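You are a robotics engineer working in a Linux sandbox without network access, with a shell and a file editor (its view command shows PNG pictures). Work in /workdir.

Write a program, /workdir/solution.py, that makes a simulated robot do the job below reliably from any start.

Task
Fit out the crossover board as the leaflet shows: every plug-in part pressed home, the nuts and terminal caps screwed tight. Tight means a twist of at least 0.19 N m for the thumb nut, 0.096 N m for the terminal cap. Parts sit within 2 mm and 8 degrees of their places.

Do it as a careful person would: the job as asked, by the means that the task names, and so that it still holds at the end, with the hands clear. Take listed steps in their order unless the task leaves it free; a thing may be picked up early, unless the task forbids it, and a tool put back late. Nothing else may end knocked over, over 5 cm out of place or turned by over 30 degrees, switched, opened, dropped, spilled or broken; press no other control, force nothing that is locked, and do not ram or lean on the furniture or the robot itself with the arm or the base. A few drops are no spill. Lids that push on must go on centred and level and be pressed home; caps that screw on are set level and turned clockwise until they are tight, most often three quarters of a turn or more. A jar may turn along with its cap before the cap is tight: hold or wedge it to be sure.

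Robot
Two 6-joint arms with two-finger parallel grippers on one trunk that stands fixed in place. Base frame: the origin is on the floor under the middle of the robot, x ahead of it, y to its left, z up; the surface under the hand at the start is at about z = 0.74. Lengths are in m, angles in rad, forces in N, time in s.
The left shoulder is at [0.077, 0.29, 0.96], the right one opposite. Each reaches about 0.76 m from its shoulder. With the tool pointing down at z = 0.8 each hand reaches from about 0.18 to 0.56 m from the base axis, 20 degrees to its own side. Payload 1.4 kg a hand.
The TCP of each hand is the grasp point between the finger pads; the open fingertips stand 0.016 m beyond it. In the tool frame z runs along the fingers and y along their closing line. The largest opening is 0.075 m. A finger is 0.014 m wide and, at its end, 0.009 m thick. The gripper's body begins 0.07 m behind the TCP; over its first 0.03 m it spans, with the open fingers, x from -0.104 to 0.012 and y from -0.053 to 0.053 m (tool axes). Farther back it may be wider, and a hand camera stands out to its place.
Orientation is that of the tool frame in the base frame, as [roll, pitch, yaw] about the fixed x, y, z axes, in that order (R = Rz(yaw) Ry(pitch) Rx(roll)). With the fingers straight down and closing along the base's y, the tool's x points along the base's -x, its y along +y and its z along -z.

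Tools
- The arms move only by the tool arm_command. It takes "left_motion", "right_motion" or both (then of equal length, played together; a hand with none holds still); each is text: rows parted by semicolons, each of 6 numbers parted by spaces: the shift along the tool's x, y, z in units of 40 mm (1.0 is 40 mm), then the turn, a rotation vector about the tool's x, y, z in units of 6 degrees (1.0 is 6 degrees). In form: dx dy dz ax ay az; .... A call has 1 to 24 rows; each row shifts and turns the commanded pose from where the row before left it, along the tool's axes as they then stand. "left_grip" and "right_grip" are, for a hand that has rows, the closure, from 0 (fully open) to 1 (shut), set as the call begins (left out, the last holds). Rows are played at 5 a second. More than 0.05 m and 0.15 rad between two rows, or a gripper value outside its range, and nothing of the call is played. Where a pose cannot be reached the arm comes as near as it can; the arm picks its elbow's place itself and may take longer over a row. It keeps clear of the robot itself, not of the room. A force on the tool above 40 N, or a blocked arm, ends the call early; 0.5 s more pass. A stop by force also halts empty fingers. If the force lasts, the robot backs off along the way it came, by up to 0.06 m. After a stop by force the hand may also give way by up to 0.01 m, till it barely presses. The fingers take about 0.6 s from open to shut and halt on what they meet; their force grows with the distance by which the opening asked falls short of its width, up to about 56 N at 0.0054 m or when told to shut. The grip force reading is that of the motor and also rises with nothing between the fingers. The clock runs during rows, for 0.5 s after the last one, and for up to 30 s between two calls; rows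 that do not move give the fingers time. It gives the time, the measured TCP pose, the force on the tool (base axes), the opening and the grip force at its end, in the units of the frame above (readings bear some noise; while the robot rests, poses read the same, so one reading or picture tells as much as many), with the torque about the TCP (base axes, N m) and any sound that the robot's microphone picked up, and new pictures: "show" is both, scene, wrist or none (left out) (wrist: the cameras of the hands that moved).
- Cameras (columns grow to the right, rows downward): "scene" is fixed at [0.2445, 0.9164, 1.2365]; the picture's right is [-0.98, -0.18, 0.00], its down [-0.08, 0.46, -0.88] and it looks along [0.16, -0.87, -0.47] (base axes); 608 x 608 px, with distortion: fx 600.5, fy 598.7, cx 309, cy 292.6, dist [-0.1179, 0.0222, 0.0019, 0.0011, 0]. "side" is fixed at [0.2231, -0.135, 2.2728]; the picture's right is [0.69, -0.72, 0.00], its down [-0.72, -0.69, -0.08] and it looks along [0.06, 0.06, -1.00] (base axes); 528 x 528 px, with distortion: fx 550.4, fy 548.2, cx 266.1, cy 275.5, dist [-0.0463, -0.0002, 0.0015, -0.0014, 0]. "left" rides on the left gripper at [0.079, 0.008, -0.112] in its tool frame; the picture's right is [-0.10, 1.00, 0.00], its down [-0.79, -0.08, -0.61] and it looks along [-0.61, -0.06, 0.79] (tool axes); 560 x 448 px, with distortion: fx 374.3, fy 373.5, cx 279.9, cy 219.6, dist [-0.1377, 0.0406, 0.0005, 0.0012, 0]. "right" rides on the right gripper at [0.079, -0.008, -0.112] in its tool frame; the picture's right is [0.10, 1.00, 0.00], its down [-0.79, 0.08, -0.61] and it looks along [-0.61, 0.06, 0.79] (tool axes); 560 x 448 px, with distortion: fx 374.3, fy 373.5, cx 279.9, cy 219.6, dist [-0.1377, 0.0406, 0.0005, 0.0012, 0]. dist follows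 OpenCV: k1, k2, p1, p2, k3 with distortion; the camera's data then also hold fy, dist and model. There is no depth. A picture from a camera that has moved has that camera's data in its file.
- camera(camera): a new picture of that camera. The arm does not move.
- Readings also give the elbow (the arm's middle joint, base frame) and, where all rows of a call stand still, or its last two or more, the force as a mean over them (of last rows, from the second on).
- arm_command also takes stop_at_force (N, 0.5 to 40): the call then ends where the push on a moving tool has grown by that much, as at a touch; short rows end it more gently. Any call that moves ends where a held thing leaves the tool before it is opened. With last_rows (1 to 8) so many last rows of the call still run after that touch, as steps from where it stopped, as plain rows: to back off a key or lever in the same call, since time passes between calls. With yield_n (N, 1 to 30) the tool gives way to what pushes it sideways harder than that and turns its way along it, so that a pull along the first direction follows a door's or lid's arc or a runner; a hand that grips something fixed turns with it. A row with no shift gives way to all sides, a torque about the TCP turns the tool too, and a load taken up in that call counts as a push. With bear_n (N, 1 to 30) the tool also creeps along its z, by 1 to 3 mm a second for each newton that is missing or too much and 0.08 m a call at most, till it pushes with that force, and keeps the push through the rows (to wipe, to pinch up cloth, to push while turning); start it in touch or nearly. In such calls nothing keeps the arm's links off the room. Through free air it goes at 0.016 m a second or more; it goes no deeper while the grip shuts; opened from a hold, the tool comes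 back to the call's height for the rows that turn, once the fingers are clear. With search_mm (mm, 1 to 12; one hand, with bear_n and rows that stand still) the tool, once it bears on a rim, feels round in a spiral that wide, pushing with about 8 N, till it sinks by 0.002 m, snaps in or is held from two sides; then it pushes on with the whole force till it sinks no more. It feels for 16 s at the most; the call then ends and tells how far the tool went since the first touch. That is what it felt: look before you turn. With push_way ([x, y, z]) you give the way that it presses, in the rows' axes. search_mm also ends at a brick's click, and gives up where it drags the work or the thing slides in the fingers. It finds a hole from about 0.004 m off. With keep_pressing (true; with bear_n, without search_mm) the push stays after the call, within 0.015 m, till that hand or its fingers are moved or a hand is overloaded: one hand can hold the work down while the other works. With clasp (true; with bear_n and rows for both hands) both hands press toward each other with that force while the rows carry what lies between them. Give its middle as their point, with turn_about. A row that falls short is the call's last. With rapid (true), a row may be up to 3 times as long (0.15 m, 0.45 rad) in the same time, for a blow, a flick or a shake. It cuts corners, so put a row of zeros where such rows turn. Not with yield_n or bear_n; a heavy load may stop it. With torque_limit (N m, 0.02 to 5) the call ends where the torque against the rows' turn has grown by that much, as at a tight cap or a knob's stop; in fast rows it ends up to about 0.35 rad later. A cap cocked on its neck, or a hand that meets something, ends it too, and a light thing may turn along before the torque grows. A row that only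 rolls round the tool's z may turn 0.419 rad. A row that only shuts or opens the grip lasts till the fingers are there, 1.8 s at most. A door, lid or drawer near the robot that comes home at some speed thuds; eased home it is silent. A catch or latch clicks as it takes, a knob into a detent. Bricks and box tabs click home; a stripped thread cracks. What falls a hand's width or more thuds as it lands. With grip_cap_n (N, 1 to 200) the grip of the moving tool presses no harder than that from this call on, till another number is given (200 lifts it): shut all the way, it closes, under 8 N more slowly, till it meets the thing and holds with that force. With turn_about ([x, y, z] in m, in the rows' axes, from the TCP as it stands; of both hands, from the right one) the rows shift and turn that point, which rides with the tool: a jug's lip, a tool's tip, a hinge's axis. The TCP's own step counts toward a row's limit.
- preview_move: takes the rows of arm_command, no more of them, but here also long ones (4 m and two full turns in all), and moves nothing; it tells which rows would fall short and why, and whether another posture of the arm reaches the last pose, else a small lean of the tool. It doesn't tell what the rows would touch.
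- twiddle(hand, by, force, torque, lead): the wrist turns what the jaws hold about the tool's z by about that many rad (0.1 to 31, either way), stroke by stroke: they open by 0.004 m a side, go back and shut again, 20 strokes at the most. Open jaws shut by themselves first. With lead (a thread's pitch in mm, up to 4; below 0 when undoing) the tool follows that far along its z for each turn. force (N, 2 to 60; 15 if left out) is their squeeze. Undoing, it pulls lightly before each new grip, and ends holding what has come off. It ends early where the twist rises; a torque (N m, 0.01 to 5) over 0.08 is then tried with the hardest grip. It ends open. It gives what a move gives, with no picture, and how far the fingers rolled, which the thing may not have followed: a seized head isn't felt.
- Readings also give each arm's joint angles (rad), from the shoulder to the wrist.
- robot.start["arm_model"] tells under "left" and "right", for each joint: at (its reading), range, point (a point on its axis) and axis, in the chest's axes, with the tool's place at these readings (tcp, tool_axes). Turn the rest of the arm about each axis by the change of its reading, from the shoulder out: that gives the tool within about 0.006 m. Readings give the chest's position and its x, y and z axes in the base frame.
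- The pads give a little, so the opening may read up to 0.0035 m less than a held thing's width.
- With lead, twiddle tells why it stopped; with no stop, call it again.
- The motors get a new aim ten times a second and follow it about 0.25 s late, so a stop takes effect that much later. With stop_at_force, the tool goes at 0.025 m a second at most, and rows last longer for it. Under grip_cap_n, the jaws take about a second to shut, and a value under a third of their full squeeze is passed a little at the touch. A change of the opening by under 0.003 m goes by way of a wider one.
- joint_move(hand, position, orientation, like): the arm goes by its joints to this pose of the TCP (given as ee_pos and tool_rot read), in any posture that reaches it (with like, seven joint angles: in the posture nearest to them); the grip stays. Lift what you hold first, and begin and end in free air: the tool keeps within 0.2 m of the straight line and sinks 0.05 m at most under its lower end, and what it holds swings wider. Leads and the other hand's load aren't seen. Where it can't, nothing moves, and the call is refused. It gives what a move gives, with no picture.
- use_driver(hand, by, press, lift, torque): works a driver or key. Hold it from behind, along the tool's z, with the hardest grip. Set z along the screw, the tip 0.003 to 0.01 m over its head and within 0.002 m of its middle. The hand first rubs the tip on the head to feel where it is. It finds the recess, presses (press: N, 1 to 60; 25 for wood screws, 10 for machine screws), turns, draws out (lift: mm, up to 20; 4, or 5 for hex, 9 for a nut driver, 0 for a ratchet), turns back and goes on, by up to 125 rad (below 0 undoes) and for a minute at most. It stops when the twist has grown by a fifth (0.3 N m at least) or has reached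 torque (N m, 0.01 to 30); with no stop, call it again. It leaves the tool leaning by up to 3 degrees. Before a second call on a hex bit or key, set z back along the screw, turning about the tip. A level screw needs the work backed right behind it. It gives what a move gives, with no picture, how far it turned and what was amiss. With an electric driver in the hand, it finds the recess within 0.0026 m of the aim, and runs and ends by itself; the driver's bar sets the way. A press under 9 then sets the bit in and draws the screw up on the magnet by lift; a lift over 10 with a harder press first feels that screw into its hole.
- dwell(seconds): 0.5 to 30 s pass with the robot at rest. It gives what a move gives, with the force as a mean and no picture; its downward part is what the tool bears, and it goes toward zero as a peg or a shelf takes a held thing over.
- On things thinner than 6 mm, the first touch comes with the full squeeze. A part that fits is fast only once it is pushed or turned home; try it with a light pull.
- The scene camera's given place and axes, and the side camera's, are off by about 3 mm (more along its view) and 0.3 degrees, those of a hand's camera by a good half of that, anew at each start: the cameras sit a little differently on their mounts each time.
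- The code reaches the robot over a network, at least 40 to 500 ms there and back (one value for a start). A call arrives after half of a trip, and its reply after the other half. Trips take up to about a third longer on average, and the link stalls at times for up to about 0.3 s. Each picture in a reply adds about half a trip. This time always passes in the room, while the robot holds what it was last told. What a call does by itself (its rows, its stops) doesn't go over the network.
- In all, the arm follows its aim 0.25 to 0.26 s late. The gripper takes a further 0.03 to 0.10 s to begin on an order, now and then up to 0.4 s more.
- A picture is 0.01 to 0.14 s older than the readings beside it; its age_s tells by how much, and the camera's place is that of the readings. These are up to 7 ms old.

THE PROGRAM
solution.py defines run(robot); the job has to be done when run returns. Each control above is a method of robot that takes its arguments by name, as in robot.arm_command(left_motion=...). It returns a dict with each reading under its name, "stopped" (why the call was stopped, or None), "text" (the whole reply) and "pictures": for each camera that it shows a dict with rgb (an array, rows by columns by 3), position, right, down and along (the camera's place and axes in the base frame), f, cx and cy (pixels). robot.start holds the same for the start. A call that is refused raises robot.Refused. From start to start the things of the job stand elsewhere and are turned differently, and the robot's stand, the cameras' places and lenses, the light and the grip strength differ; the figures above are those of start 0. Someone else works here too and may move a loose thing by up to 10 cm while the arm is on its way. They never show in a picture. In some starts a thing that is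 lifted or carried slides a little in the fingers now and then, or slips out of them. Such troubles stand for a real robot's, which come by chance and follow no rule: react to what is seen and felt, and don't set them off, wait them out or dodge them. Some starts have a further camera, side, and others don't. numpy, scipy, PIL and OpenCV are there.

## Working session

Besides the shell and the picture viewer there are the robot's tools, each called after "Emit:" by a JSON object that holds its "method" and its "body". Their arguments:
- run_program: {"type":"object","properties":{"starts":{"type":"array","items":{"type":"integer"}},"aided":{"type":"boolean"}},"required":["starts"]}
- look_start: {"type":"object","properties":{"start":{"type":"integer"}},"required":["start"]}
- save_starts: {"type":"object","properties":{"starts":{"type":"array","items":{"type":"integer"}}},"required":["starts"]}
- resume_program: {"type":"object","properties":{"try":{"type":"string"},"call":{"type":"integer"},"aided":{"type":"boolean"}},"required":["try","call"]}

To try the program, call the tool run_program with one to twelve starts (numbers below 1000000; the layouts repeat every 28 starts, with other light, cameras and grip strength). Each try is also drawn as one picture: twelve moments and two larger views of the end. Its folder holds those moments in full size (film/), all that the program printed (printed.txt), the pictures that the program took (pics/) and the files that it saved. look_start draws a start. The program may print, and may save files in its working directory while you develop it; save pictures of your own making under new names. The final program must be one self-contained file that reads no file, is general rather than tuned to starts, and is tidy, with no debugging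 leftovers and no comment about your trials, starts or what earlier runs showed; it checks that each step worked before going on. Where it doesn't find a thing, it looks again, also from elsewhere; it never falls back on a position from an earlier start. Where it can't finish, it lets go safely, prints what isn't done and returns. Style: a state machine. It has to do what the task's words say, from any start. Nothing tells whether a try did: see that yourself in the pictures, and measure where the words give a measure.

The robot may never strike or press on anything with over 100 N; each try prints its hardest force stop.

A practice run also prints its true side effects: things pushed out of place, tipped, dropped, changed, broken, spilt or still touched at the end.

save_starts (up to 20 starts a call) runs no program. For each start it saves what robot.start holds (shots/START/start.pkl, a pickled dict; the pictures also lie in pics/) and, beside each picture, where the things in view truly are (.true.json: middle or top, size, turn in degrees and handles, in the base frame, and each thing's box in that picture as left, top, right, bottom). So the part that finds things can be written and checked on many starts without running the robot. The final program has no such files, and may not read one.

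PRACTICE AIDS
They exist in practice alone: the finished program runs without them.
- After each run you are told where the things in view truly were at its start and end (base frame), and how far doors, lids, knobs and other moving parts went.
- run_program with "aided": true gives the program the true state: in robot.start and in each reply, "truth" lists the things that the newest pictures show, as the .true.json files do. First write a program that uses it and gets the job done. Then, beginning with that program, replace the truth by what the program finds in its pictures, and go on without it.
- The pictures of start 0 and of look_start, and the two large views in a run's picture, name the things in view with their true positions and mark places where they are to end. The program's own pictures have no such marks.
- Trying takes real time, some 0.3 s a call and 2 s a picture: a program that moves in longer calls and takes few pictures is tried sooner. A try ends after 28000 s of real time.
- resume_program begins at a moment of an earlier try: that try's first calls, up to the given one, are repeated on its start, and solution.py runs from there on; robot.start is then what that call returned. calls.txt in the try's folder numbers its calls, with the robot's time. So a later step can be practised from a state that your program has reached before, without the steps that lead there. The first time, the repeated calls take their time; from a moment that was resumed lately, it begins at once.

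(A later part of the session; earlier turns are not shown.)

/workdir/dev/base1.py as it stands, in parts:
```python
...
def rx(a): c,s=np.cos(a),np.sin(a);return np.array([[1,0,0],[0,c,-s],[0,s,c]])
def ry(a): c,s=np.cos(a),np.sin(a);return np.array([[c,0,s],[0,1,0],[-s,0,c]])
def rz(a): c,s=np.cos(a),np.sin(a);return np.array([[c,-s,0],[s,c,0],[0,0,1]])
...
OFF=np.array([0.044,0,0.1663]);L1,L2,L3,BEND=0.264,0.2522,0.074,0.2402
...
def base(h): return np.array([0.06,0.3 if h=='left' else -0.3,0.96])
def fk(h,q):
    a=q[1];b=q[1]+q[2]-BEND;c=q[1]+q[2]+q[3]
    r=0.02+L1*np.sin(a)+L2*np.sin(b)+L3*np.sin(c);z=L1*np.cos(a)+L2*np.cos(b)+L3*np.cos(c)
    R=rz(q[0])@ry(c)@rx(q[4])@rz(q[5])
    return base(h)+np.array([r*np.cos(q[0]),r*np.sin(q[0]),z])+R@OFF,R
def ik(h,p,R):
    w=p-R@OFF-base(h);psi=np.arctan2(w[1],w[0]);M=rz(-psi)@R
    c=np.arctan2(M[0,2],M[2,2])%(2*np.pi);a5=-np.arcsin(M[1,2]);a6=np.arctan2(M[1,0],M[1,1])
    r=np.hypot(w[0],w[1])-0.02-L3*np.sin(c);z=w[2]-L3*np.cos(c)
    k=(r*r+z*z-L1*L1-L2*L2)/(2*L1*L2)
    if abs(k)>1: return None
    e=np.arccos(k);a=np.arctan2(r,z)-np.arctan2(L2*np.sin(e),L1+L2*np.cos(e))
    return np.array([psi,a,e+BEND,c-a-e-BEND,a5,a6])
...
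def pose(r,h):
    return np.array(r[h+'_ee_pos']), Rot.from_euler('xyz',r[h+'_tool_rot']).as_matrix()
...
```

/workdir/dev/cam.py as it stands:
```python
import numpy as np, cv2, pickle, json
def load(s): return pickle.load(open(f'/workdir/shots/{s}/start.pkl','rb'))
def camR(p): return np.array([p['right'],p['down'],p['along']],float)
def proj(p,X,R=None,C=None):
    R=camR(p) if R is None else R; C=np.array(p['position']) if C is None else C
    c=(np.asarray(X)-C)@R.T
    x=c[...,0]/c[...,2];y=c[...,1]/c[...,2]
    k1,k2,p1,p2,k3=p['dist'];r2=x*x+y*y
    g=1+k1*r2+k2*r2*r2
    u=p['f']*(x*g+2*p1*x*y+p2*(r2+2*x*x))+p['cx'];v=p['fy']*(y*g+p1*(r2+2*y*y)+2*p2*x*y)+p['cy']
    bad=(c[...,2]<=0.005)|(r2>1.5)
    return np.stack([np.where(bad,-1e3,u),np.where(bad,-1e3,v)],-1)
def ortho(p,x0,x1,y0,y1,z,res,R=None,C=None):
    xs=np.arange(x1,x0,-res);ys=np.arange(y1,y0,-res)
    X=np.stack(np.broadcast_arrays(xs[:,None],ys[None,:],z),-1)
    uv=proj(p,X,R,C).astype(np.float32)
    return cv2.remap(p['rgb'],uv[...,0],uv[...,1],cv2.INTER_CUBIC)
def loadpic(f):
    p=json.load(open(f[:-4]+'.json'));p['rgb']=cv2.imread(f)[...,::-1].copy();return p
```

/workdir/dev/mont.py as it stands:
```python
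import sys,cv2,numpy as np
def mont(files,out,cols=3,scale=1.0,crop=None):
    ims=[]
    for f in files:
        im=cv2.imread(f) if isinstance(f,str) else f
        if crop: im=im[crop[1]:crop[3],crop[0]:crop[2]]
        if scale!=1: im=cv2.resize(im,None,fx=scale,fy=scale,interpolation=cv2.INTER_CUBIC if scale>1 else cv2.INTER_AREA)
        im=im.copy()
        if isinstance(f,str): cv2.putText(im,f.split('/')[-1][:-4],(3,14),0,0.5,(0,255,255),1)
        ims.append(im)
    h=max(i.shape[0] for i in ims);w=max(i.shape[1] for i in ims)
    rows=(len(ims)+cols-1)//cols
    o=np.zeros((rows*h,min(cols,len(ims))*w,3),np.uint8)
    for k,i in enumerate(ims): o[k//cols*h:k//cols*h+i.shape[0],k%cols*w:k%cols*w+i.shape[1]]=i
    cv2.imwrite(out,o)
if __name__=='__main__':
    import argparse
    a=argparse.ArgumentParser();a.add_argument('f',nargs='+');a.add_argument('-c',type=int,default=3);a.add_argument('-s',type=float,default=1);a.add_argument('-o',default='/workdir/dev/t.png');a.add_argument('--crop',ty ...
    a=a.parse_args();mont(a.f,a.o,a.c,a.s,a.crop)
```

View /workdir/dev/t.png

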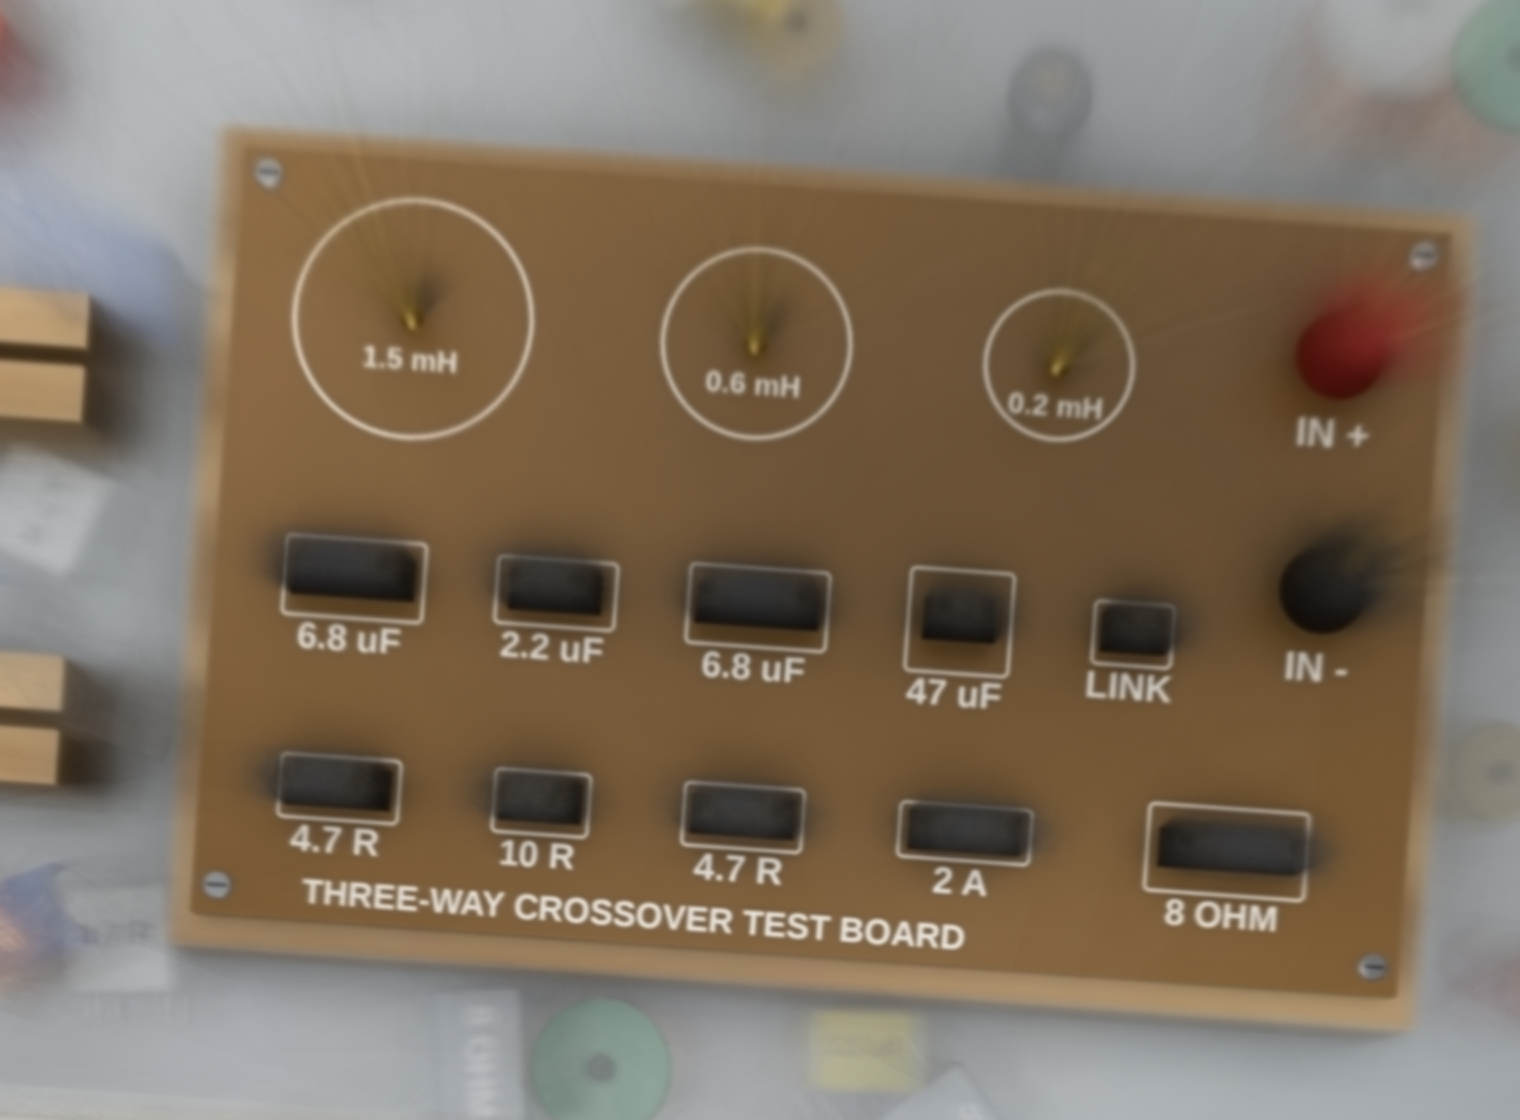

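```bash
cat /tmp/bash_jobs.1000/7e0f04eee679/stdout; top -bn1 | head -12; lscpu | egrep "Model name|Flags" | cut -c1-200; which gcc g++ cc clang; python3 -m pip list 2>/dev/null; fc-list | head
```

```text
top - 10:02:03 up 28 min,  0 users,  load average: 1.03, 0.97, 0.57
Tasks: 75 total, 2 running, 73 sleep, 0 d-sleep, 0 stopped, 0 zombie
%Cpu(s): 52.3 us,  2.3 sy,  0.0 ni, 38.6 id,  2.3 wa,  0.0 hi,  0.0 si,  4.5 st 
MiB Mem :   3987.3 total,   3402.8 free,    623.7 used,    169.8 buff/cache     
MiB Swap:      0.0 total,      0.0 free,      0.0 used.   3363.5 avail Mem 

  PID USER      PR  NI    VIRT    RES    SHR S  %CPU  %MEM     TIME+ COMMAND
 1483 agent     20   0  909136 414084  61180 R 107.5  10.1  10:46.73 python3.13
 1333 root      20   0       0      0      0 I   4.9   0.0   0:06.83 kdamond.0
 1506 agent     20   0    8484   5560   3300 R   4.9   0.1   0:00.01 top
    1 root      10 -10   66900  12636   9936 S   0.0   0.3   0:09.63 process_a+
    2 root      20   0       0      0      0 S   0.0   0.0   0:00.00 kthreadd
bash: lscpu: command not found
which: no gcc in (/usr/local/sbin:/usr/local/bin:/usr/sbin:/usr/bin:/sbin:/bin)
which: no g++ in (/usr/local/sbin:/usr/local/bin:/usr/sbin:/usr/bin:/sbin:/bin)
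which: no cc in (/usr/local/sbin:/usr/local/bin:/usr/sbin:/usr/bin:/sbin:/bin)
which: no clang in (/usr/local/sbin:/usr/local/bin:/usr/sbin:/usr/bin:/sbin:/bin)
bash: fc-list: command not found
```

```bash
cd /workdir/dev; cat /tmp/bash_jobs.1000/7e0f04eee679/stdout; cat > kcal.py <<'E'
import pickle,numpy as np
from base1 import *
from cam import camR
from scipy.optimize import least_squares
V,M=pickle.load(open('ba1.pkl','rb'))
def chain(h,q):
    P=[];A=[];p=base(h);R=np.eye(3)
    P.append(p);A.append(R[:,2]);R=rz(q[0]);p=p+R@[0.02,0,0]
    P.append(p);A.append(R[:,1]);R=R@ry(q[1]);p=p+R@[0,0,L1]
    P.append(p);A.append(R[:,1]);R=R@ry(q[2]);p=p+R@ry(-BEND)@[0,0,L2]
    P.append(p);A.append(R[:,1]);R=R@ry(q[3]);p=p+R@[0,0,L3]
    P.append(p);A.append(R[:,0]);R=R@rx(q[4])
    P.append(p);A.append(R[:,2]);R=R@rz(q[5])
    return np.array(P),np.array(A),p+R@OFF,R
def grav(h,q):
    P,A,t,R=chain(h,q)
    ms=[(1,1.3,(P[1]+P[2])/2),(2,1.0,(P[2]+P[3])/2),(3,0.47,(P[3]+P[4])/2),(4,0.4,P[4]+R[:,2]*0.02),(5,0.5,P[4]+R[:,2]*0.08)]
    return np.array([sum(np.cross(c-P[j],[0,0,-9.81*m])@A[j] for k,m,c in ms if k>=j) for j in range(6)])
for v in V:
    p,R=pose(v['r'],v['h']);v['q']=ik(v['h'],p,R);v['g']=grav(v['h'],v['q'])
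    v['cR']=camR(v['p'])@R;v['cp']=R.T@(v['p']['position']-p)
for i,v in enumerate(V):
    v['s']=np.sign(v['q']-V[i-1]['q'])*(V[i-1]['h']==v['h'])
if __name__=='__main__':
  for h in ('left','right'):
    print(h,np.mean([v['cp'] for v in V if v['h']==h],0)*1e3,np.mean([v['cR'] for v in V if v['h']==h],0))
  for run in ('005_start0','005_start1','005_start9','005_start3'):
    W=[v for v in V if v['run']==run and v.get('ok') and v['n']>=25]
    for mode in ('off','off+grav','off+grav+play','all'):
        def f(x):
            o=[];Rb=rz(x[3]);
            for v in W:
                y=x[5:35] if v['h']=='left' else x[35:65]
                q=v['q']+y[:6]
                if mode!='off':q=q+y[12:18]*v['g']
                if 'play' in mode or mode=='all':q=q+y[18:24]*v['s']
                if mode=='all':q=q+y[24:30]*np.tanh(v['g']/0.05)
                p,R=fk(v['h'],q);C=p+R@(v['cp']+y[6:9]);Rc=v['cR']@Rot.from_rotvec(y[9:12]).as_matrix()@R.T
                C2=v['B']+x[:3]+Rb@v['C']*(1+x[4]);R2=v['R']@Rb.T
                e=Rot.from_matrix(Rc.T@R2).as_rotvec()
                d=v['R'][2]@Rb.T*0.15
                o.append(np.r_[(C2+d+0*np.cross(e,d)-C-Rc[2]*0.15)*1e3,e*1e3/5])
            pr=np.r_[np.full(6,1/0.05),np.full(3,1/0.002),np.full(3,1/0.004),np.full(18,1/0.03)]
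            return np.r_[np.ravel(o),x[5:35]*pr*0.5,x[35:65]*pr*0.5]
        s=least_squares(f,np.zeros(65),loss='soft_l1');x=s.x;e=s.fun[:6*len(W)].reshape(-1,6)
        print(run,mode,len(W),'mm',np.sqrt((e[:,:3]**2).mean(0)).round(2),'deg',np.degrees(np.sqrt((e[:,3:]**2).mean(0))*5e-3).round(2),'board',(W[0]['B']+x[:3]).round(4),np.degrees(x[3]).round(2),'scale',x[4].round(4))
        if mode in('off+grav+play','all'):
            for y in (x[5:35],x[35:65]): print('   off',np.degrees(y[:6]).round(1),'cam',(y[6:9]*1e3).round(1),'g',np.degrees(y[12:18]).round(2),'play',np.degrees(y[18:24]).round(2),'sg',np.degrees(y[24:30]).round(2))
E
time python3 kcal.py
```

```text
175 0.7894426756209354
0 236 of 240
med px 0.06183661373704297 moved 0.98999615092209
1 236 of 240
med px 0.031128816910495516 moved 0.039198572762128174
2 237 of 240
med px 0.03184272123110077 moved 0.02786013606483541
3 237 of 240
med px 0.03173765435411724 moved 0.026744421475241743
left [  78.9876    7.8117 -112.7381] [[-0.0976  0.9952  0.0001]
 [-0.7868 -0.0771 -0.6124]
 [-0.6094 -0.0598  0.7906]]
right [  79.3491   -7.6617 -111.3566] [[ 0.0973  0.9953  0.0003]
 [-0.7869  0.0771 -0.6123]
 [-0.6094  0.0594  0.7906]]
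005_start0 off 57 mm [0.85 0.72 0.94] deg [0.18 0.18 0.17] board [ 0.3896 -0.0186  0.7572] 3.27 scale -0.0013
005_start0 off+grav 57 mm [0.69 0.66 0.76] deg [0.12 0.1  0.17] board [ 0.3875 -0.0183  0.7596] 3.26 scale -0.007
005_start0 off+grav+play 57 mm [0.39 0.45 0.74] deg [0.11 0.1  0.12] board [ 0.3882 -0.0189  0.7612] 3.13 scale -0.0114
   off [-0.5 -0.6 -1.4  2.4  0.6  1.2] cam [ 1.3 -0.9 -1.7] g [ 0.    0.06  0.27  0.73  0.88 -0.  ] play [-0.13  0.02 -0.01 -0.03 -0.05 -0.06] sg [ 0. -0. -0. -0.  0. -0.]
   off [-0.9 -1.2 -0.8  4.2  0.   1.3] cam [-2.7  1.   2.6] g [ 0.    0.13  0.19  0.99  0.58 -0.  ] play [-0.12 -0.05 -0.01 -0.02 -0.02 -0.04] sg [0. 0. 0. 0. 0. 0.]
005_start0 all 57 mm [0.38 0.43 0.74] deg [0.1  0.09 0.12] board [ 0.3881 -0.0189  0.7611] 3.14 scale -0.0111
   off [-0.5 -0.5 -0.9  2.3  0.6  1.2] cam [ 1.4 -0.9 -1.7] g [-0.    0.06  0.24  0.53  0.43  0.  ] play [-0.12  0.02 -0.   -0.02 -0.06 -0.06] sg [ 0.   -0.17 -0.33  0.07  0.05  0.  ]
   off [-0.9 -0.9 -0.5  4.3  0.   1.3] cam [-2.5  1.   2.6] g [-0.    0.14  0.15  0.48  0.39  0.  ] play [-0.12 -0.05 -0.02 -0.02 -0.03 -0.04] sg [-0.   -0.33 -0.16  0.14  0.01  0.  ]
005_start1 off 57 mm [0.81 0.76 1.1 ] deg [0.16 0.13 0.14] board [0.4502 0.0346 0.7556] 3.81 scale -0.004
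005_start1 off+grav 57 mm [0.65 0.67 0.96] deg [0.13 0.1  0.14] board [0.4483 0.0342 0.7603] 3.77 scale -0.0063
005_start1 off+grav+play 57 mm [0.56 0.53 0.8 ] deg [0.12 0.1  0.12] board [0.4488 0.034  0.7613] 3.75 scale -0.0103
   off [ 0.5 -1.5 -0.4  0.8  1.  -1. ] cam [ 2.4  1.4 -1. ] g [0.   0.13 0.09 0.92 0.44 0.  ] play [-0.08 -0.07  0.06  0.02 -0.06 -0.03] sg [ 0.  0. -0.  0.  0.  0.]
   off [-0.8 -1.4  0.1  1.7 -0.1  4.6] cam [ 1.  -0.5 -1.9] g [-0.    0.1  -0.06  0.68  0.35 -0.  ] play [-0.08 -0.05 -0.04 -0.02 -0.05 -0.05] sg [0. 0. 0. 0. 0. 0.]
005_start1 all 57 mm [0.54 0.53 0.8 ] deg [0.11 0.09 0.12] board [0.4489 0.034  0.7612] 3.76 scale -0.0109
   off [ 0.5 -1.  -0.2  0.8  1.  -1. ] cam [ 2.4  1.4 -0.9] g [-0.    0.12  0.07  0.75 -0.12 -0.  ] play [-0.08 -0.07  0.06  0.02 -0.06 -0.03] sg [-0.   -0.37 -0.09  0.07  0.07  0.  ]
   off [-0.8 -1.   0.1  1.7 -0.1  4.6] cam [ 1.  -0.5 -1.8] g [ 0.    0.09 -0.06  0.55  1.36 -0.  ] play [-0.08 -0.05 -0.04 -0.02 -0.04 -0.05] sg [-0.   -0.34  0.04  0.06 -0.12  0.  ]
005_start9 off 57 mm [0.94 0.88 1.18] deg [0.22 0.19 0.17] board [0.3659 0.0766 0.7509] 3.47 scale -0.0029
005_start9 off+grav 57 mm [0.82 0.83 0.94] deg [0.16 0.14 0.17] board [0.3645 0.0767 0.7531] 3.54 scale -0.0067
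005_start9 off+grav+play 57 mm [0.65 0.63 0.88] deg [0.13 0.13 0.15] board [0.3651 0.0772 0.7522] 3.57 scale -0.0094
   off [-0.2 -0.7 -0.4 -4.   1.  -1.9] cam [ 1.1 -0.8  0.8] g [ 0.    0.12  0.16  0.85 -0.73  0.  ] play [-0.1  -0.11 -0.05 -0.04 -0.04 -0.03] sg [ 0.  0.  0.  0. -0. -0.]
   off [-0.6  0.2 -1.7 -2.5  1.4 -4.4] cam [ 0.7 -0.   1. ] g [ 0.    0.05  0.48  0.43 -0.75  0.  ] play [-0.12 -0.01 -0.03 -0.03 -0.1   0.02] sg [0. 0. 0. 0. 0. 0.]
005_start9 all 57 mm [0.63 0.63 0.88] deg [0.13 0.13 0.15] board [0.3651 0.0773 0.7522] 3.58 scale -0.0093
   off [-0.2 -0.5 -0.3 -4.1  1.  -1.9] cam [ 1.2 -0.8  0.8] g [ 0.    0.12  0.15  0.64 -1.31 -0.  ] play [-0.1  -0.11 -0.05 -0.04 -0.04 -0.03] sg [ 0.   -0.2  -0.09  0.06  0.08  0.  ]
   off [-0.6  0.2 -1.3 -2.5  1.4 -4.4] cam [ 0.7 -0.   1. ] g [-0.    0.05  0.48  0.2  -0.85  0.  ] play [-0.12 -0.01 -0.02 -0.03 -0.1   0.02] sg [ 0.    0.06 -0.45  0.07  0.02  0.  ]
005_start3 off 55 mm [0.82 0.85 0.91] deg [0.17 0.18 0.16] board [ 0.3927 -0.008   0.7566] 5.06 scale -0.0052
005_start3 off+grav 55 mm [0.67 0.87 0.82] deg [0.11 0.11 0.16] board [ 0.3915 -0.0081  0.7576] 5.04 scale -0.0068
005_start3 off+grav+play 55 mm [0.53 0.52 0.76] deg [0.1  0.1  0.14] board [ 0.3921 -0.0081  0.7587] 4.95 scale -0.0101
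   off [ 1.2 -0.2 -0.9  3.7 -0.1  1.2] cam [-0.5 -0.3  0.8] g [ 0.    0.08  0.28  0.77  0.84 -0.  ] play [-0.14 -0.06 -0.04 -0.02 -0.07 -0.06] sg [-0. -0. -0.  0.  0.  0.]
   off [ 0.8 -0.6 -0.9  1.8  0.3  2.3] cam [-0.4 -0.7  0.9] g [ 0.    0.07  0.13  0.67  0.61 -0.  ] play [-0.12 -0.04  0.01 -0.05 -0.07 -0.01] sg [0. 0. 0. 0. 0. 0.]
005_start3 all 55 mm [0.47 0.53 0.78] deg [0.09 0.09 0.14] board [ 0.3921 -0.008   0.7589] 4.96 scale -0.0102
   off [ 1.2 -0.2 -0.7  3.7 -0.2  1.2] cam [-0.5 -0.4  0.8] g [-0.    0.07  0.29  0.46  0.02  0.  ] play [-0.14 -0.06 -0.05 -0.03 -0.07 -0.06] sg [ 0.   -0.07 -0.25  0.12  0.11 -0.  ]
   off [ 0.9 -0.4 -0.5  1.8  0.3  2.3] cam [-0.4 -0.7  0.9] g [-0.    0.07  0.08  0.49  0.17 -0.  ] play [-0.12 -0.04  0.01 -0.02 -0.06 -0.01] sg [-0.   -0.15 -0.19  0.1   0.07  0.  ]
real	7m15.015s
user	7m41.191s
sys	0m0.743s
```

```bash
cd /workdir/dev; cat > mos.py <<'E'
import pickle,numpy as np,cv2
from cam import *
def mosaic(V,M,x0,x1,y0,y1,z,res,minsteep=0.6,maxd=0.3):
    xs=np.arange(x1,x0-res/2,-res);ys=np.arange(y1,y0-res/2,-res);acc=0;w=0;k=8
    xc=x1-res*((np.arange(int(np.ceil(len(xs)/k)))+0.5)*k-0.5);yc=y1-res*((np.arange(int(np.ceil(len(ys)/k)))+0.5)*k-0.5)
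    X=np.stack(np.broadcast_arrays(xc[:,None],yc[None,:],z),-1)
    for v in V:
        if not v.get('ok'): continue
        d=np.linalg.norm(X-v['C'],axis=-1);g=(((v['C'][2]-z)/d>minsteep)&(d<maxd))/d**4
        uv=proj(v['p'],X,v['R'],v['C']).astype('f4')
        g*=(uv[...,0]>-100)
        g=cv2.erode(g.astype('f4'),np.ones((3,3)))
        if g.max()==0: continue
        up=lambda a:cv2.resize(a,None,fx=k,fy=k)[:len(xs),:len(ys)]
        uv=up(uv);im=cv2.remap(np.dstack([v['p']['rgb'],(1-M[v['h']])*255]),uv,None,cv2.INTER_LINEAR)
        g=up(g)*(im[...,3]>250);acc=acc+im[...,:3]*g[...,None];w=w+g
    return acc/(w[...,None]+1e-6)
E
python3 - <<'E'
from mos import *
from base1 import rz
V,M=pickle.load(open('ba1.pkl','rb'))
from scipy.optimize import least_squares
from scipy.ndimage import map_coordinates
im=mosaic(V,M,-0.14,0.14,-0.19,0.19,0,0.00025);b=cv2.GaussianBlur(im[...,2],(0,0),1)
def circ(u,v,r):
    t=np.linspace(0,2*np.pi,100)
    from scipy.optimize import minimize
    return minimize(lambda x:-map_coordinates(b,[x[1]+x[2]*np.sin(t),x[0]+x[2]*np.cos(t)],order=1).mean(),[u,v,r],method='Nelder-Mead',options=dict(initial_simplex=np.array([u,v,r])+np.r_[np.zeros((1,3)),np.eye(3)*2])).x
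c=np.array([circ(414,318,120),circ(757,343,96),circ(1059,365,75)]);print(c,c[:,2]/2)
a=np.arctan2(c[2,1]-c[0,1],c[2,0]-c[0,0]);print(np.degrees(a))
cen=np.mean([(268,172),(1424,256),(216,885),(1372,967)],0);O=np.array([0.14-cen[1]*0.00025,0.19-cen[0]*0.00025,0]);Z=rz(a)
for v in V: v['C']=Z@(v['C']-O);v['R']=v['R']@Z.T
pickle.dump((V,M),open('ba2.pkl','wb'))
im=mosaic(V,M,-0.11,0.11,-0.17,0.17,0,0.0002);np.save('mos0.npy',im.astype('f4'))
o=[mosaic(V,M,-0.02,0.01,0.04,0.15,z,0.0002,0.4) for z in (0.006,0.007,0.008,0.009,0.01,0.011)]
im=np.vstack([im,np.pad(np.hstack([np.vstack(o[i*2:i*2+2]) for i in range(3)]),((0,0),(0,im.shape[1]-3*o[0].shape[1]),(0,0)))])
cv2.imwrite('t.png',im[...,::-1].clip(0,255).astype('u1'))
E
```

```text
[[ 412.0888  317.7441  118.4472]
 [ 755.5212  342.5569   93.8493]
 [1058.0976  364.4638   73.547 ]] [59.2236 46.9246 36.7735]
4.13646331951302
```

View /workdir/dev/t.png

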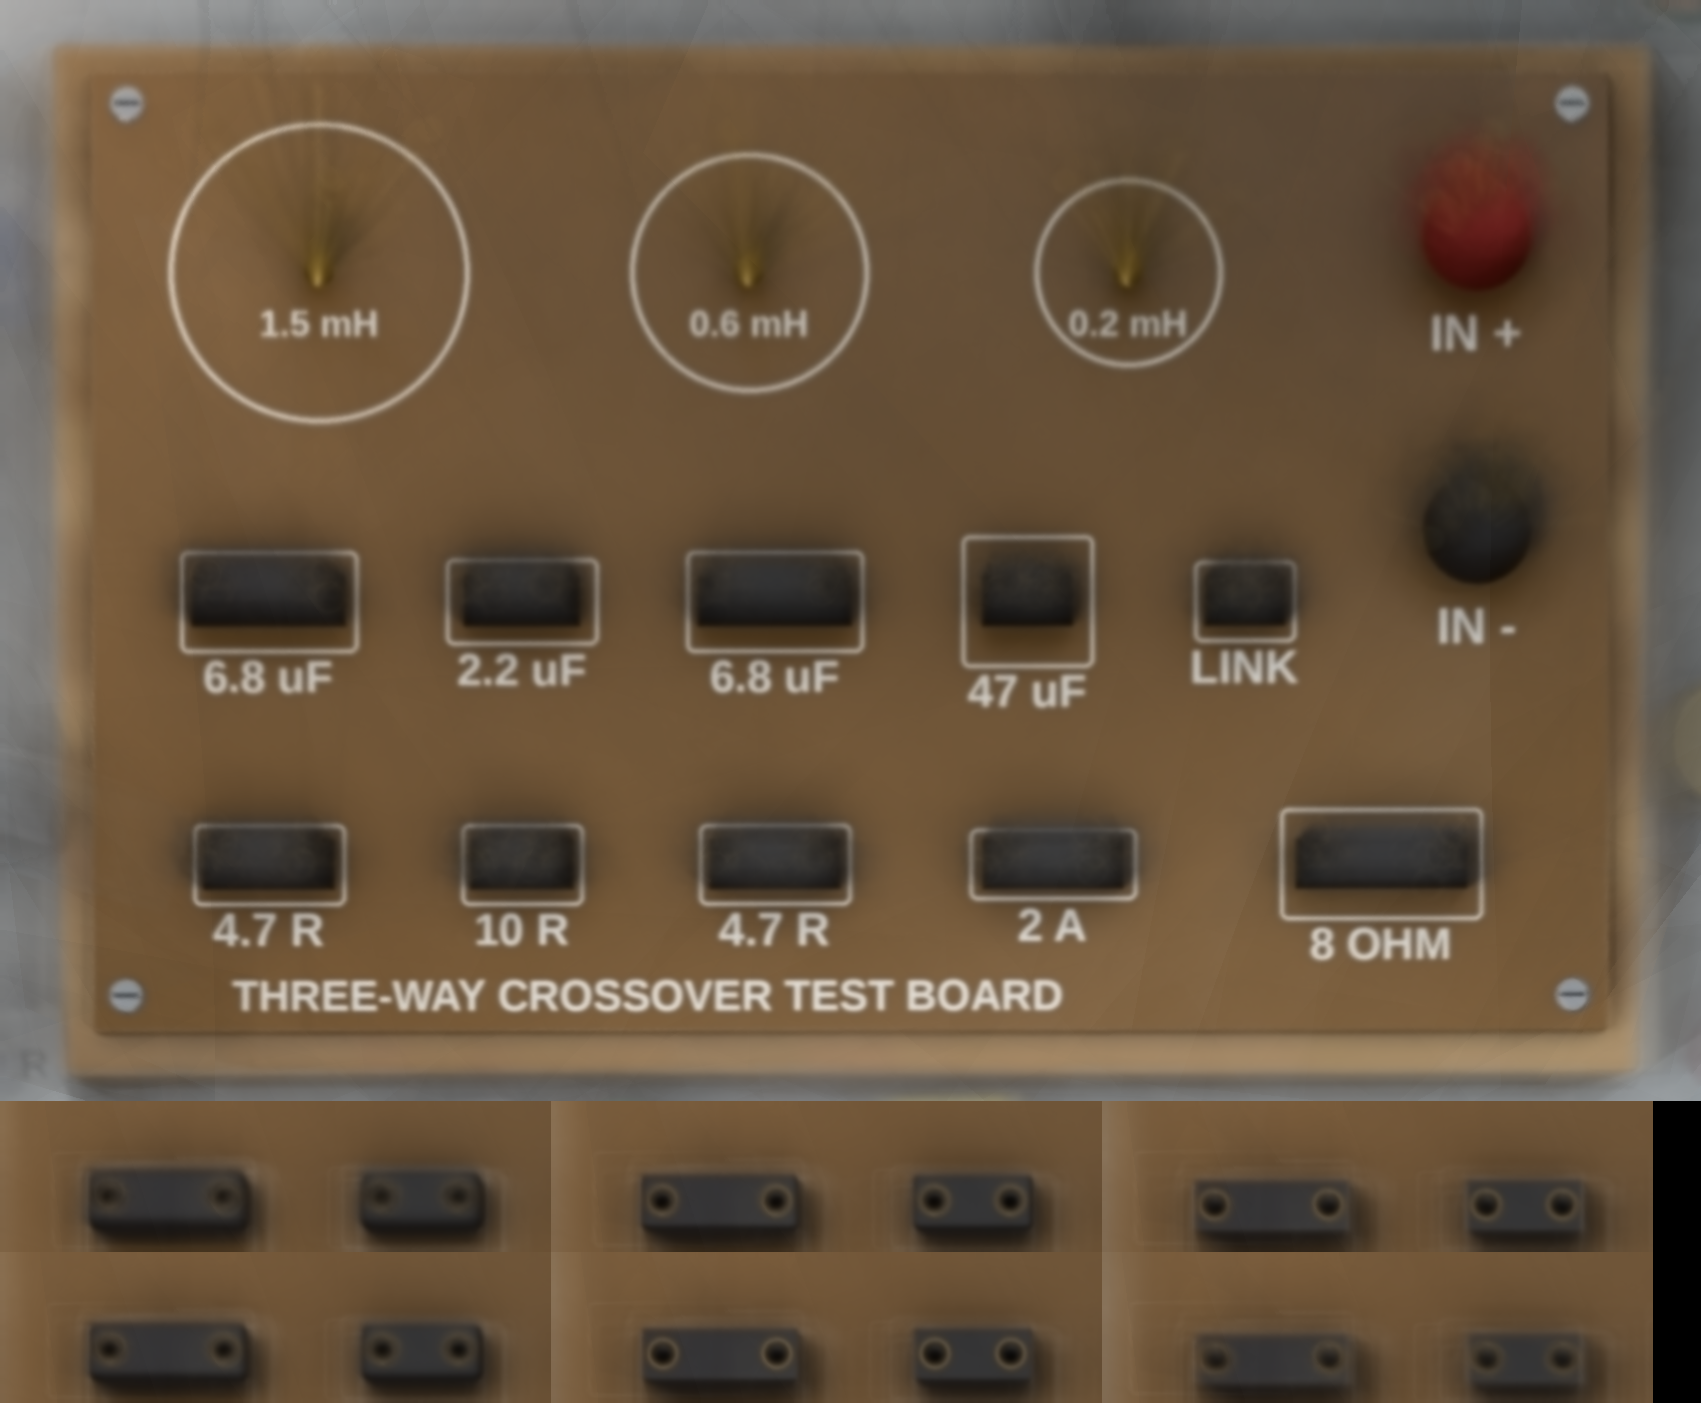

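```bash
cd /workdir/dev; cat > meas.py <<'E'
from mos import *
from scipy.optimize import minimize
from scipy.ndimage import map_coordinates
V,M=pickle.load(open('ba2.pkl','rb'))
for v in V: v['C']=v['C']*0.9885
pickle.dump((V,M),open('ba3.pkl','wb'))
res=0.0002
im=mosaic(V,M,-0.11,0.11,-0.17,0.17,0,res);np.save('mos0.npy',im.astype('f4'));b=cv2.GaussianBlur(im[...,2],(0,0),1)
def fit(img,fun,x0):
    x0=np.array(x0,float)
    def c(x):
        X,Y=fun(x);return -map_coordinates(img,[(110-X)*5,(170-Y)*5],order=1).mean()
    return minimize(c,x0,method='Nelder-Mead',options=dict(initial_simplex=x0+np.r_[np.zeros((1,len(x0))),np.eye(len(x0))*0.4],xatol=0.005)).x.round(2)
t=np.linspace(0,2*np.pi,100);s=np.linspace(-0.85,0.85,30);o=np.ones(30)
circ=lambda x:(x[0]+x[2]*np.cos(t),x[1]+x[2]*np.sin(t))
rect=lambda x:(x[0]+x[2]/2*np.r_[o,-o,s,s],x[1]+x[3]/2*np.r_[s,s,o,-o])
for c in ((55,105,29.3),(55,20,23.2),(55,-55,18.2)): print('circ',fit(b,circ,c))
S=[(-10,115,20,35),(-10,65,17,30),(-10,15,20,35),(-10,-35,26,26),(-10,-78,16,20),(-62,115,16,30),(-62,65,16,24),(-62,15,16,30),(-62,-40,14,33),(-62,-105,22,40)]
for c in S: print('rect',fit(b,rect,c))
im9=mosaic(V,M,-0.11,0.11,-0.17,0.17,0.009,res);g=cv2.GaussianBlur(im9[...,0]-im9[...,2],(0,0),1)
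two=lambda x:(x[0]+x[3]*np.r_[np.cos(t),np.cos(t)],x[1]+np.r_[x[2]/2+x[3]*np.sin(t),-x[2]/2+x[3]*np.sin(t)])
for c,p in zip(S,(22.5,15,22.5,10,10,20,13,20,20,26)): print('holes',fit(g,two,(c[0],c[1],p,2.8)))
def side(x,y0,y1,z0,z1,axis=0):
    ys=np.arange(y1,y0,-res);zs=np.arange(z1,z0,-res);X=np.stack(np.broadcast_arrays(x,ys[None,:],zs[:,None]),-1);acc=0;w=0
    if axis: X=X[...,[1,0,2]]
    for v in V:
        if not v.get('ok'):continue
        d=X.mean((0,1))-v['C'];n=np.linalg.norm(d)
        if abs(d[axis])/n<0.55:continue
        uv=proj(v['p'],X,v['R'],v['C']).astype('f4');im=cv2.remap(np.dstack([v['p']['rgb'],(1-M[v['h']])*255]),uv,None,1);g=(im[...,3]>250)/n**4
        acc=acc+im[...,:3]*g[...,None];w=w+g
    return acc/(w[...,None]+1e-6)
a=side(0.055,-0.17,0.17,-0.02,0.06);
for k in range(0,400,50): a[k,::4]=255
r=[mosaic(V,M,-0.08,0.08,0.15,0.22,z,0.0002,0.4,0.4) for z in (-0.004,-0.002,0,0.002)]
out=np.vstack([im9[:950],a[:,:1700] if a.shape[1]>=1701 else np.pad(a,((0,0),(0,1701-a.shape[1]),(0,0)))])
cv2.imwrite('t.png',out[...,::-1].clip(0,255).astype('u1'))
cv2.imwrite('t2.png',np.hstack(r)[...,::-1].clip(0,255).astype('u1'))
E
time python3 meas.py
```

```text
circ [ 54.91 105.04  29.27]
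circ [54.91 19.94 23.21]
circ [ 54.91 -55.01  18.19]
rect [-10.2 114.9  19.6  34.6]
rect [-10.2  64.8  16.4  29.6]
rect [-10.2  14.9  19.6  34.6]
rect [-10.1 -35.1  25.4  25.4]
rect [-10.1 -78.   15.4  19.6]
rect [-62.2 114.8  15.6  29.6]
rect [-62.2  64.8  15.6  23.6]
rect [-62.1   14.8   15.41  29.6 ]
rect [-62.  -40.1  13.6  32.6]
rect [ -62.  -105.    21.6   39.6]
holes [-10.1  115.01  22.67   2.61]
holes [-10.09  64.96  15.11   2.6 ]
holes [-10.06  14.97  22.57   2.59]
holes [-10.01 -34.99  10.04   2.61]
holes [ -9.98 -77.96   8.07   2.58]
holes [-62.15 114.92  18.11   2.61]
holes [-62.08  64.91  12.58   2.61]
holes [-62.02  14.94  18.08   2.61]
holes [-61.99 -40.03  20.05   2.61]
holes [ -61.91 -104.96   26.06    2.59]
real	1m14.018s
user	1m18.359s
sys	0m6.989s
```

View /workdir/dev/t.png

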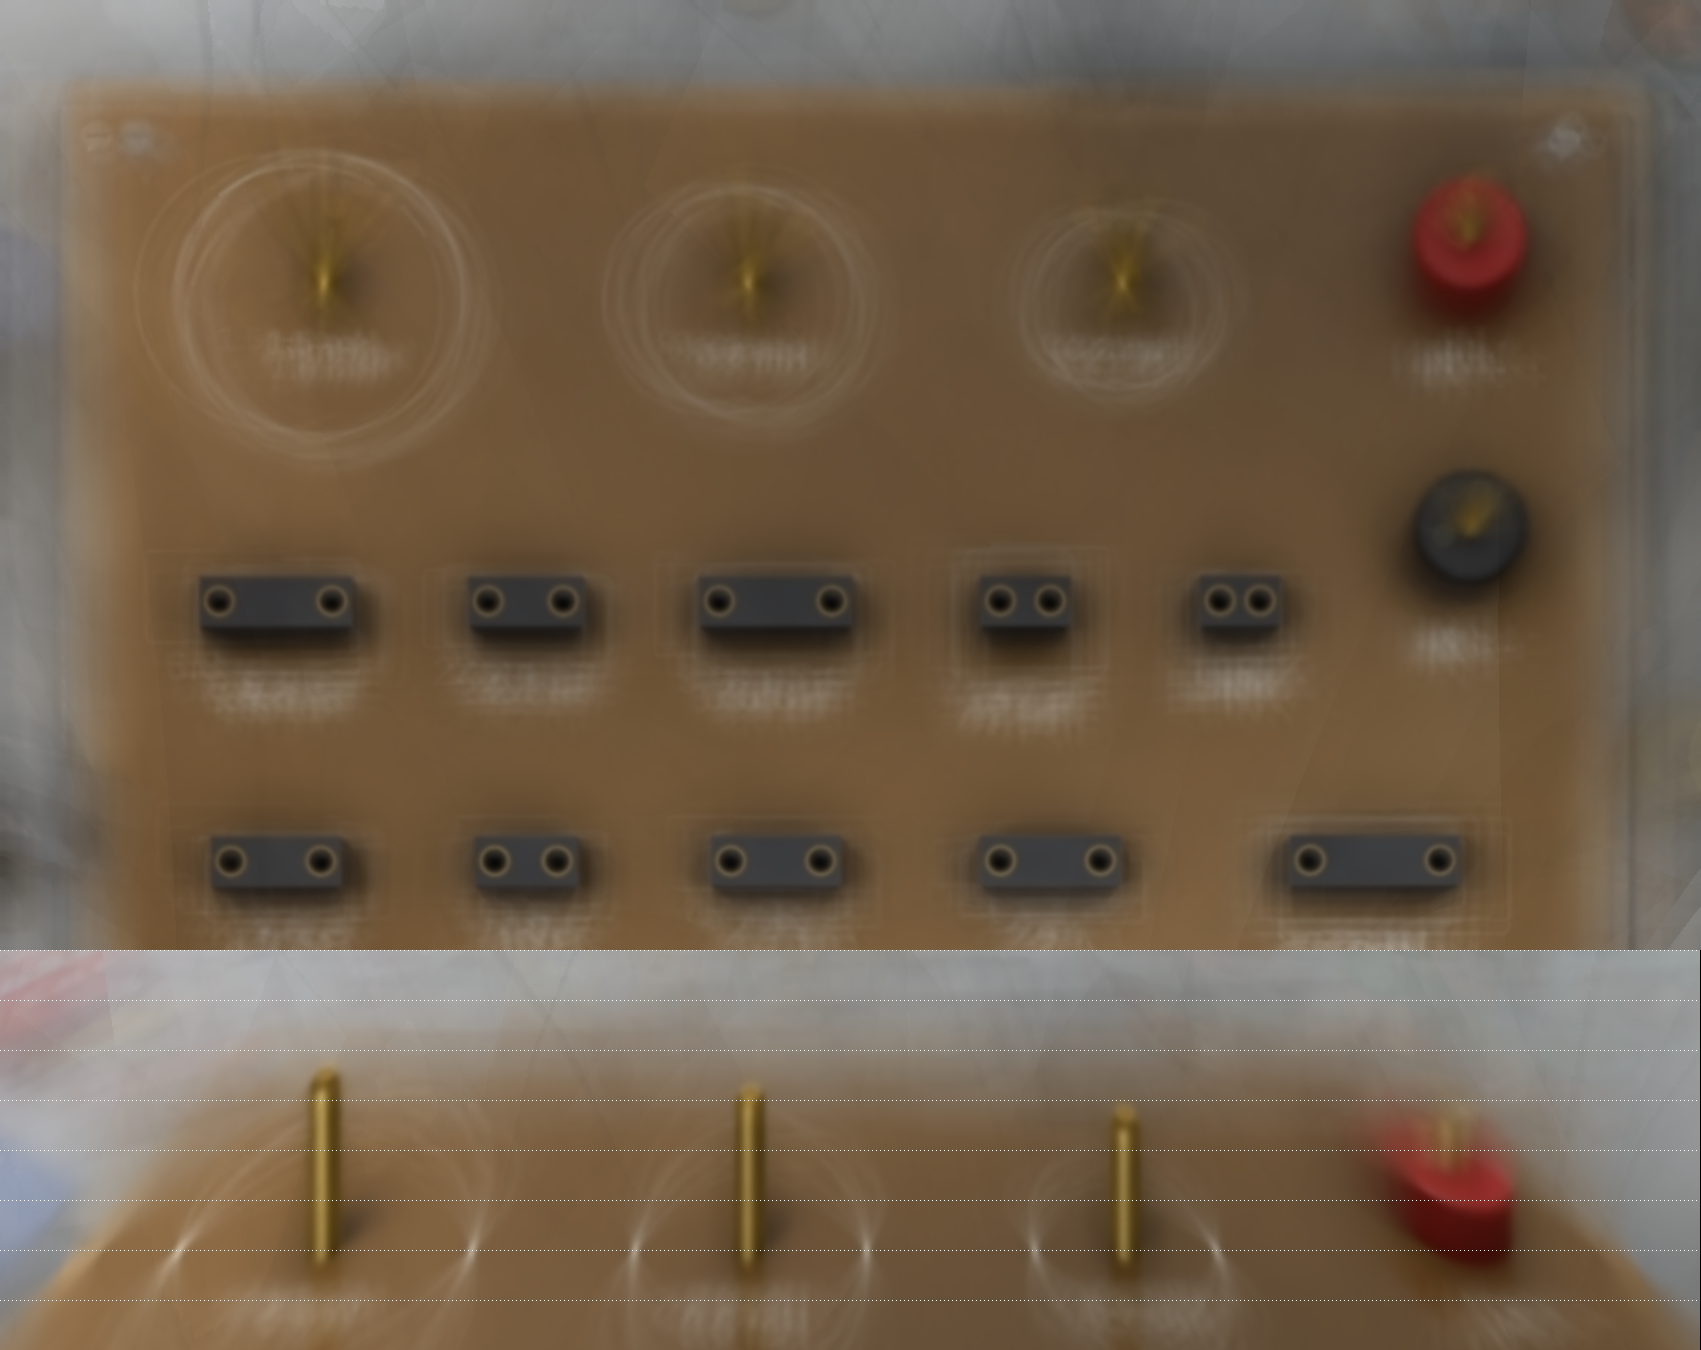

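View /workdir/dev/t2.png

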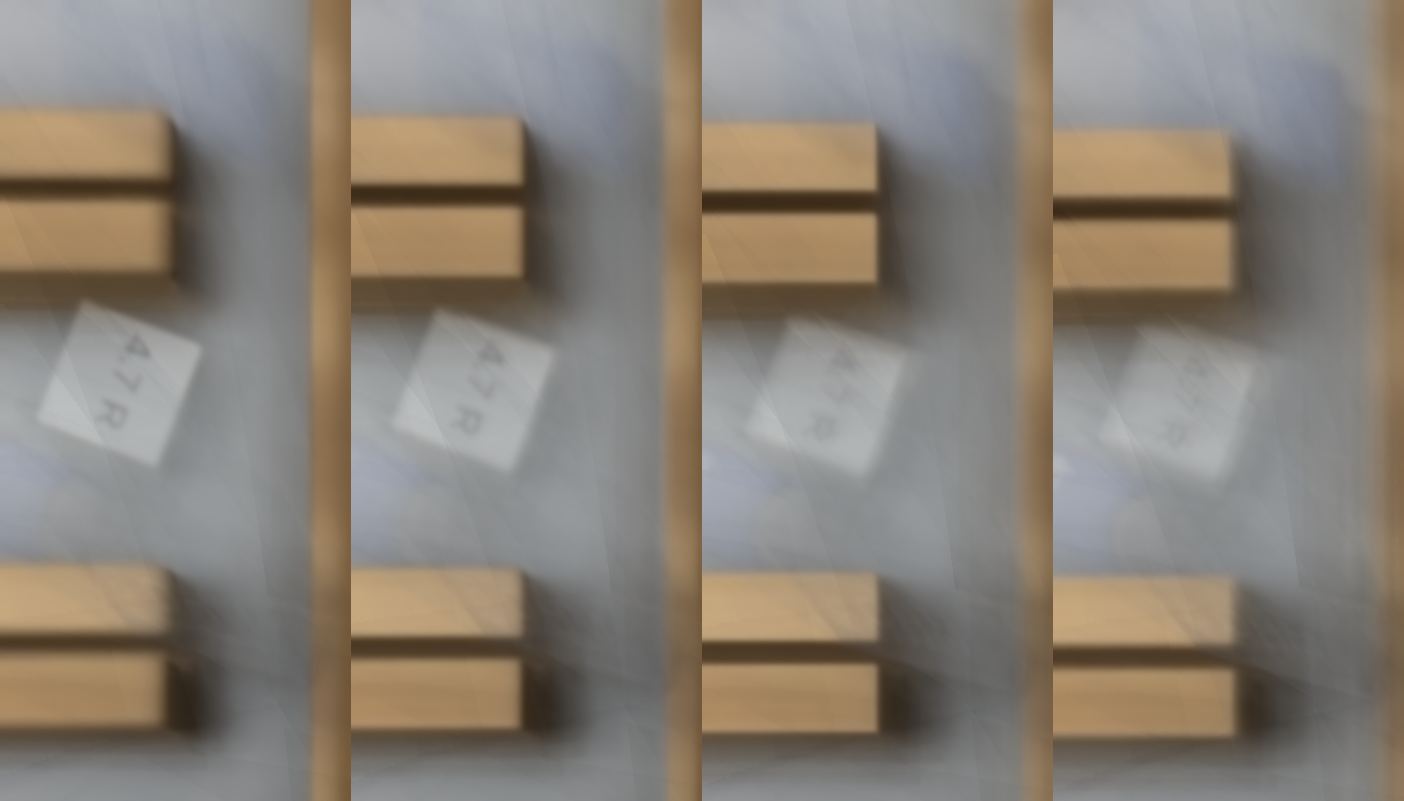

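```bash
cd /workdir/dev; cat > meas2.py <<'E'
from mos import *
from mont import mont
V,M=pickle.load(open('ba3.pkl','rb'))
res=0.0002
def side(x,y0,y1,z0,z1,axis=0,lim=0.55):
    ys=np.arange(y1,y0,-res);zs=np.arange(z1,z0,-res);X=np.stack(np.broadcast_arrays(x,ys[None,:],zs[:,None]),-1);acc=0;w=0
    if axis: X=X[...,[1,0,2]]
    for v in V:
        if not v.get('ok'):continue
        d=X.mean((0,1))-v['C'];n=np.linalg.norm(d)
        if d[axis]/n<lim:continue
        uv=proj(v['p'],X,v['R'],v['C']).astype('f4');im=cv2.remap(np.dstack([v['p']['rgb'],(1-M[v['h']])*255]),uv,None,1);g=(im[...,3]>250)/n**4
        acc=acc+im[...,:3]*g[...,None];w=w+g
    a=acc/(w[...,None]+1e-6)
    for k in range(0,len(zs),25): a[k,::5]=255 if k%50==0 else 0
    return a
o=[side(0.062,-0.149,-0.099,-0.02,0.04),side(0.004,-0.149,-0.099,-0.02,0.04),side(0.055,0.08,0.13,-0.02,0.04,0,0.75),side(0.055,-0.005,0.045,-0.02,0.04,0,0.75),side(0.055,-0.08,-0.03,-0.02,0.04,0,0.75),side(-0.103,0.12,0.17,-0.03,0.03,0,0.15)]
o+=[mosaic(V,M,0.037,0.087,-0.149,-0.099,z,res,0.5) for z in (0.008,0.010,0.012,0.018,0.02,0.022)]
o+=[mosaic(V,M,0.03,0.08,0.08,0.13,z,res,0.5) for z in (0.032,0.034,0.036)]+[mosaic(V,M,-0.12,-0.07,0.12,0.17,z,res,0.5) for z in (-0.002,-0.003,-0.005)]
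o+=[mosaic(V,M,-0.175,-0.125,-0.025,0.025,z,res,0.5) for z in (-0.012,-0.014,-0.016,-0.018,-0.02)]
mont([a[...,::-1].clip(0,255).astype('u1') for a in o],'t.png',6)
E
python3 meas2.py
```

```text
(no output)
```

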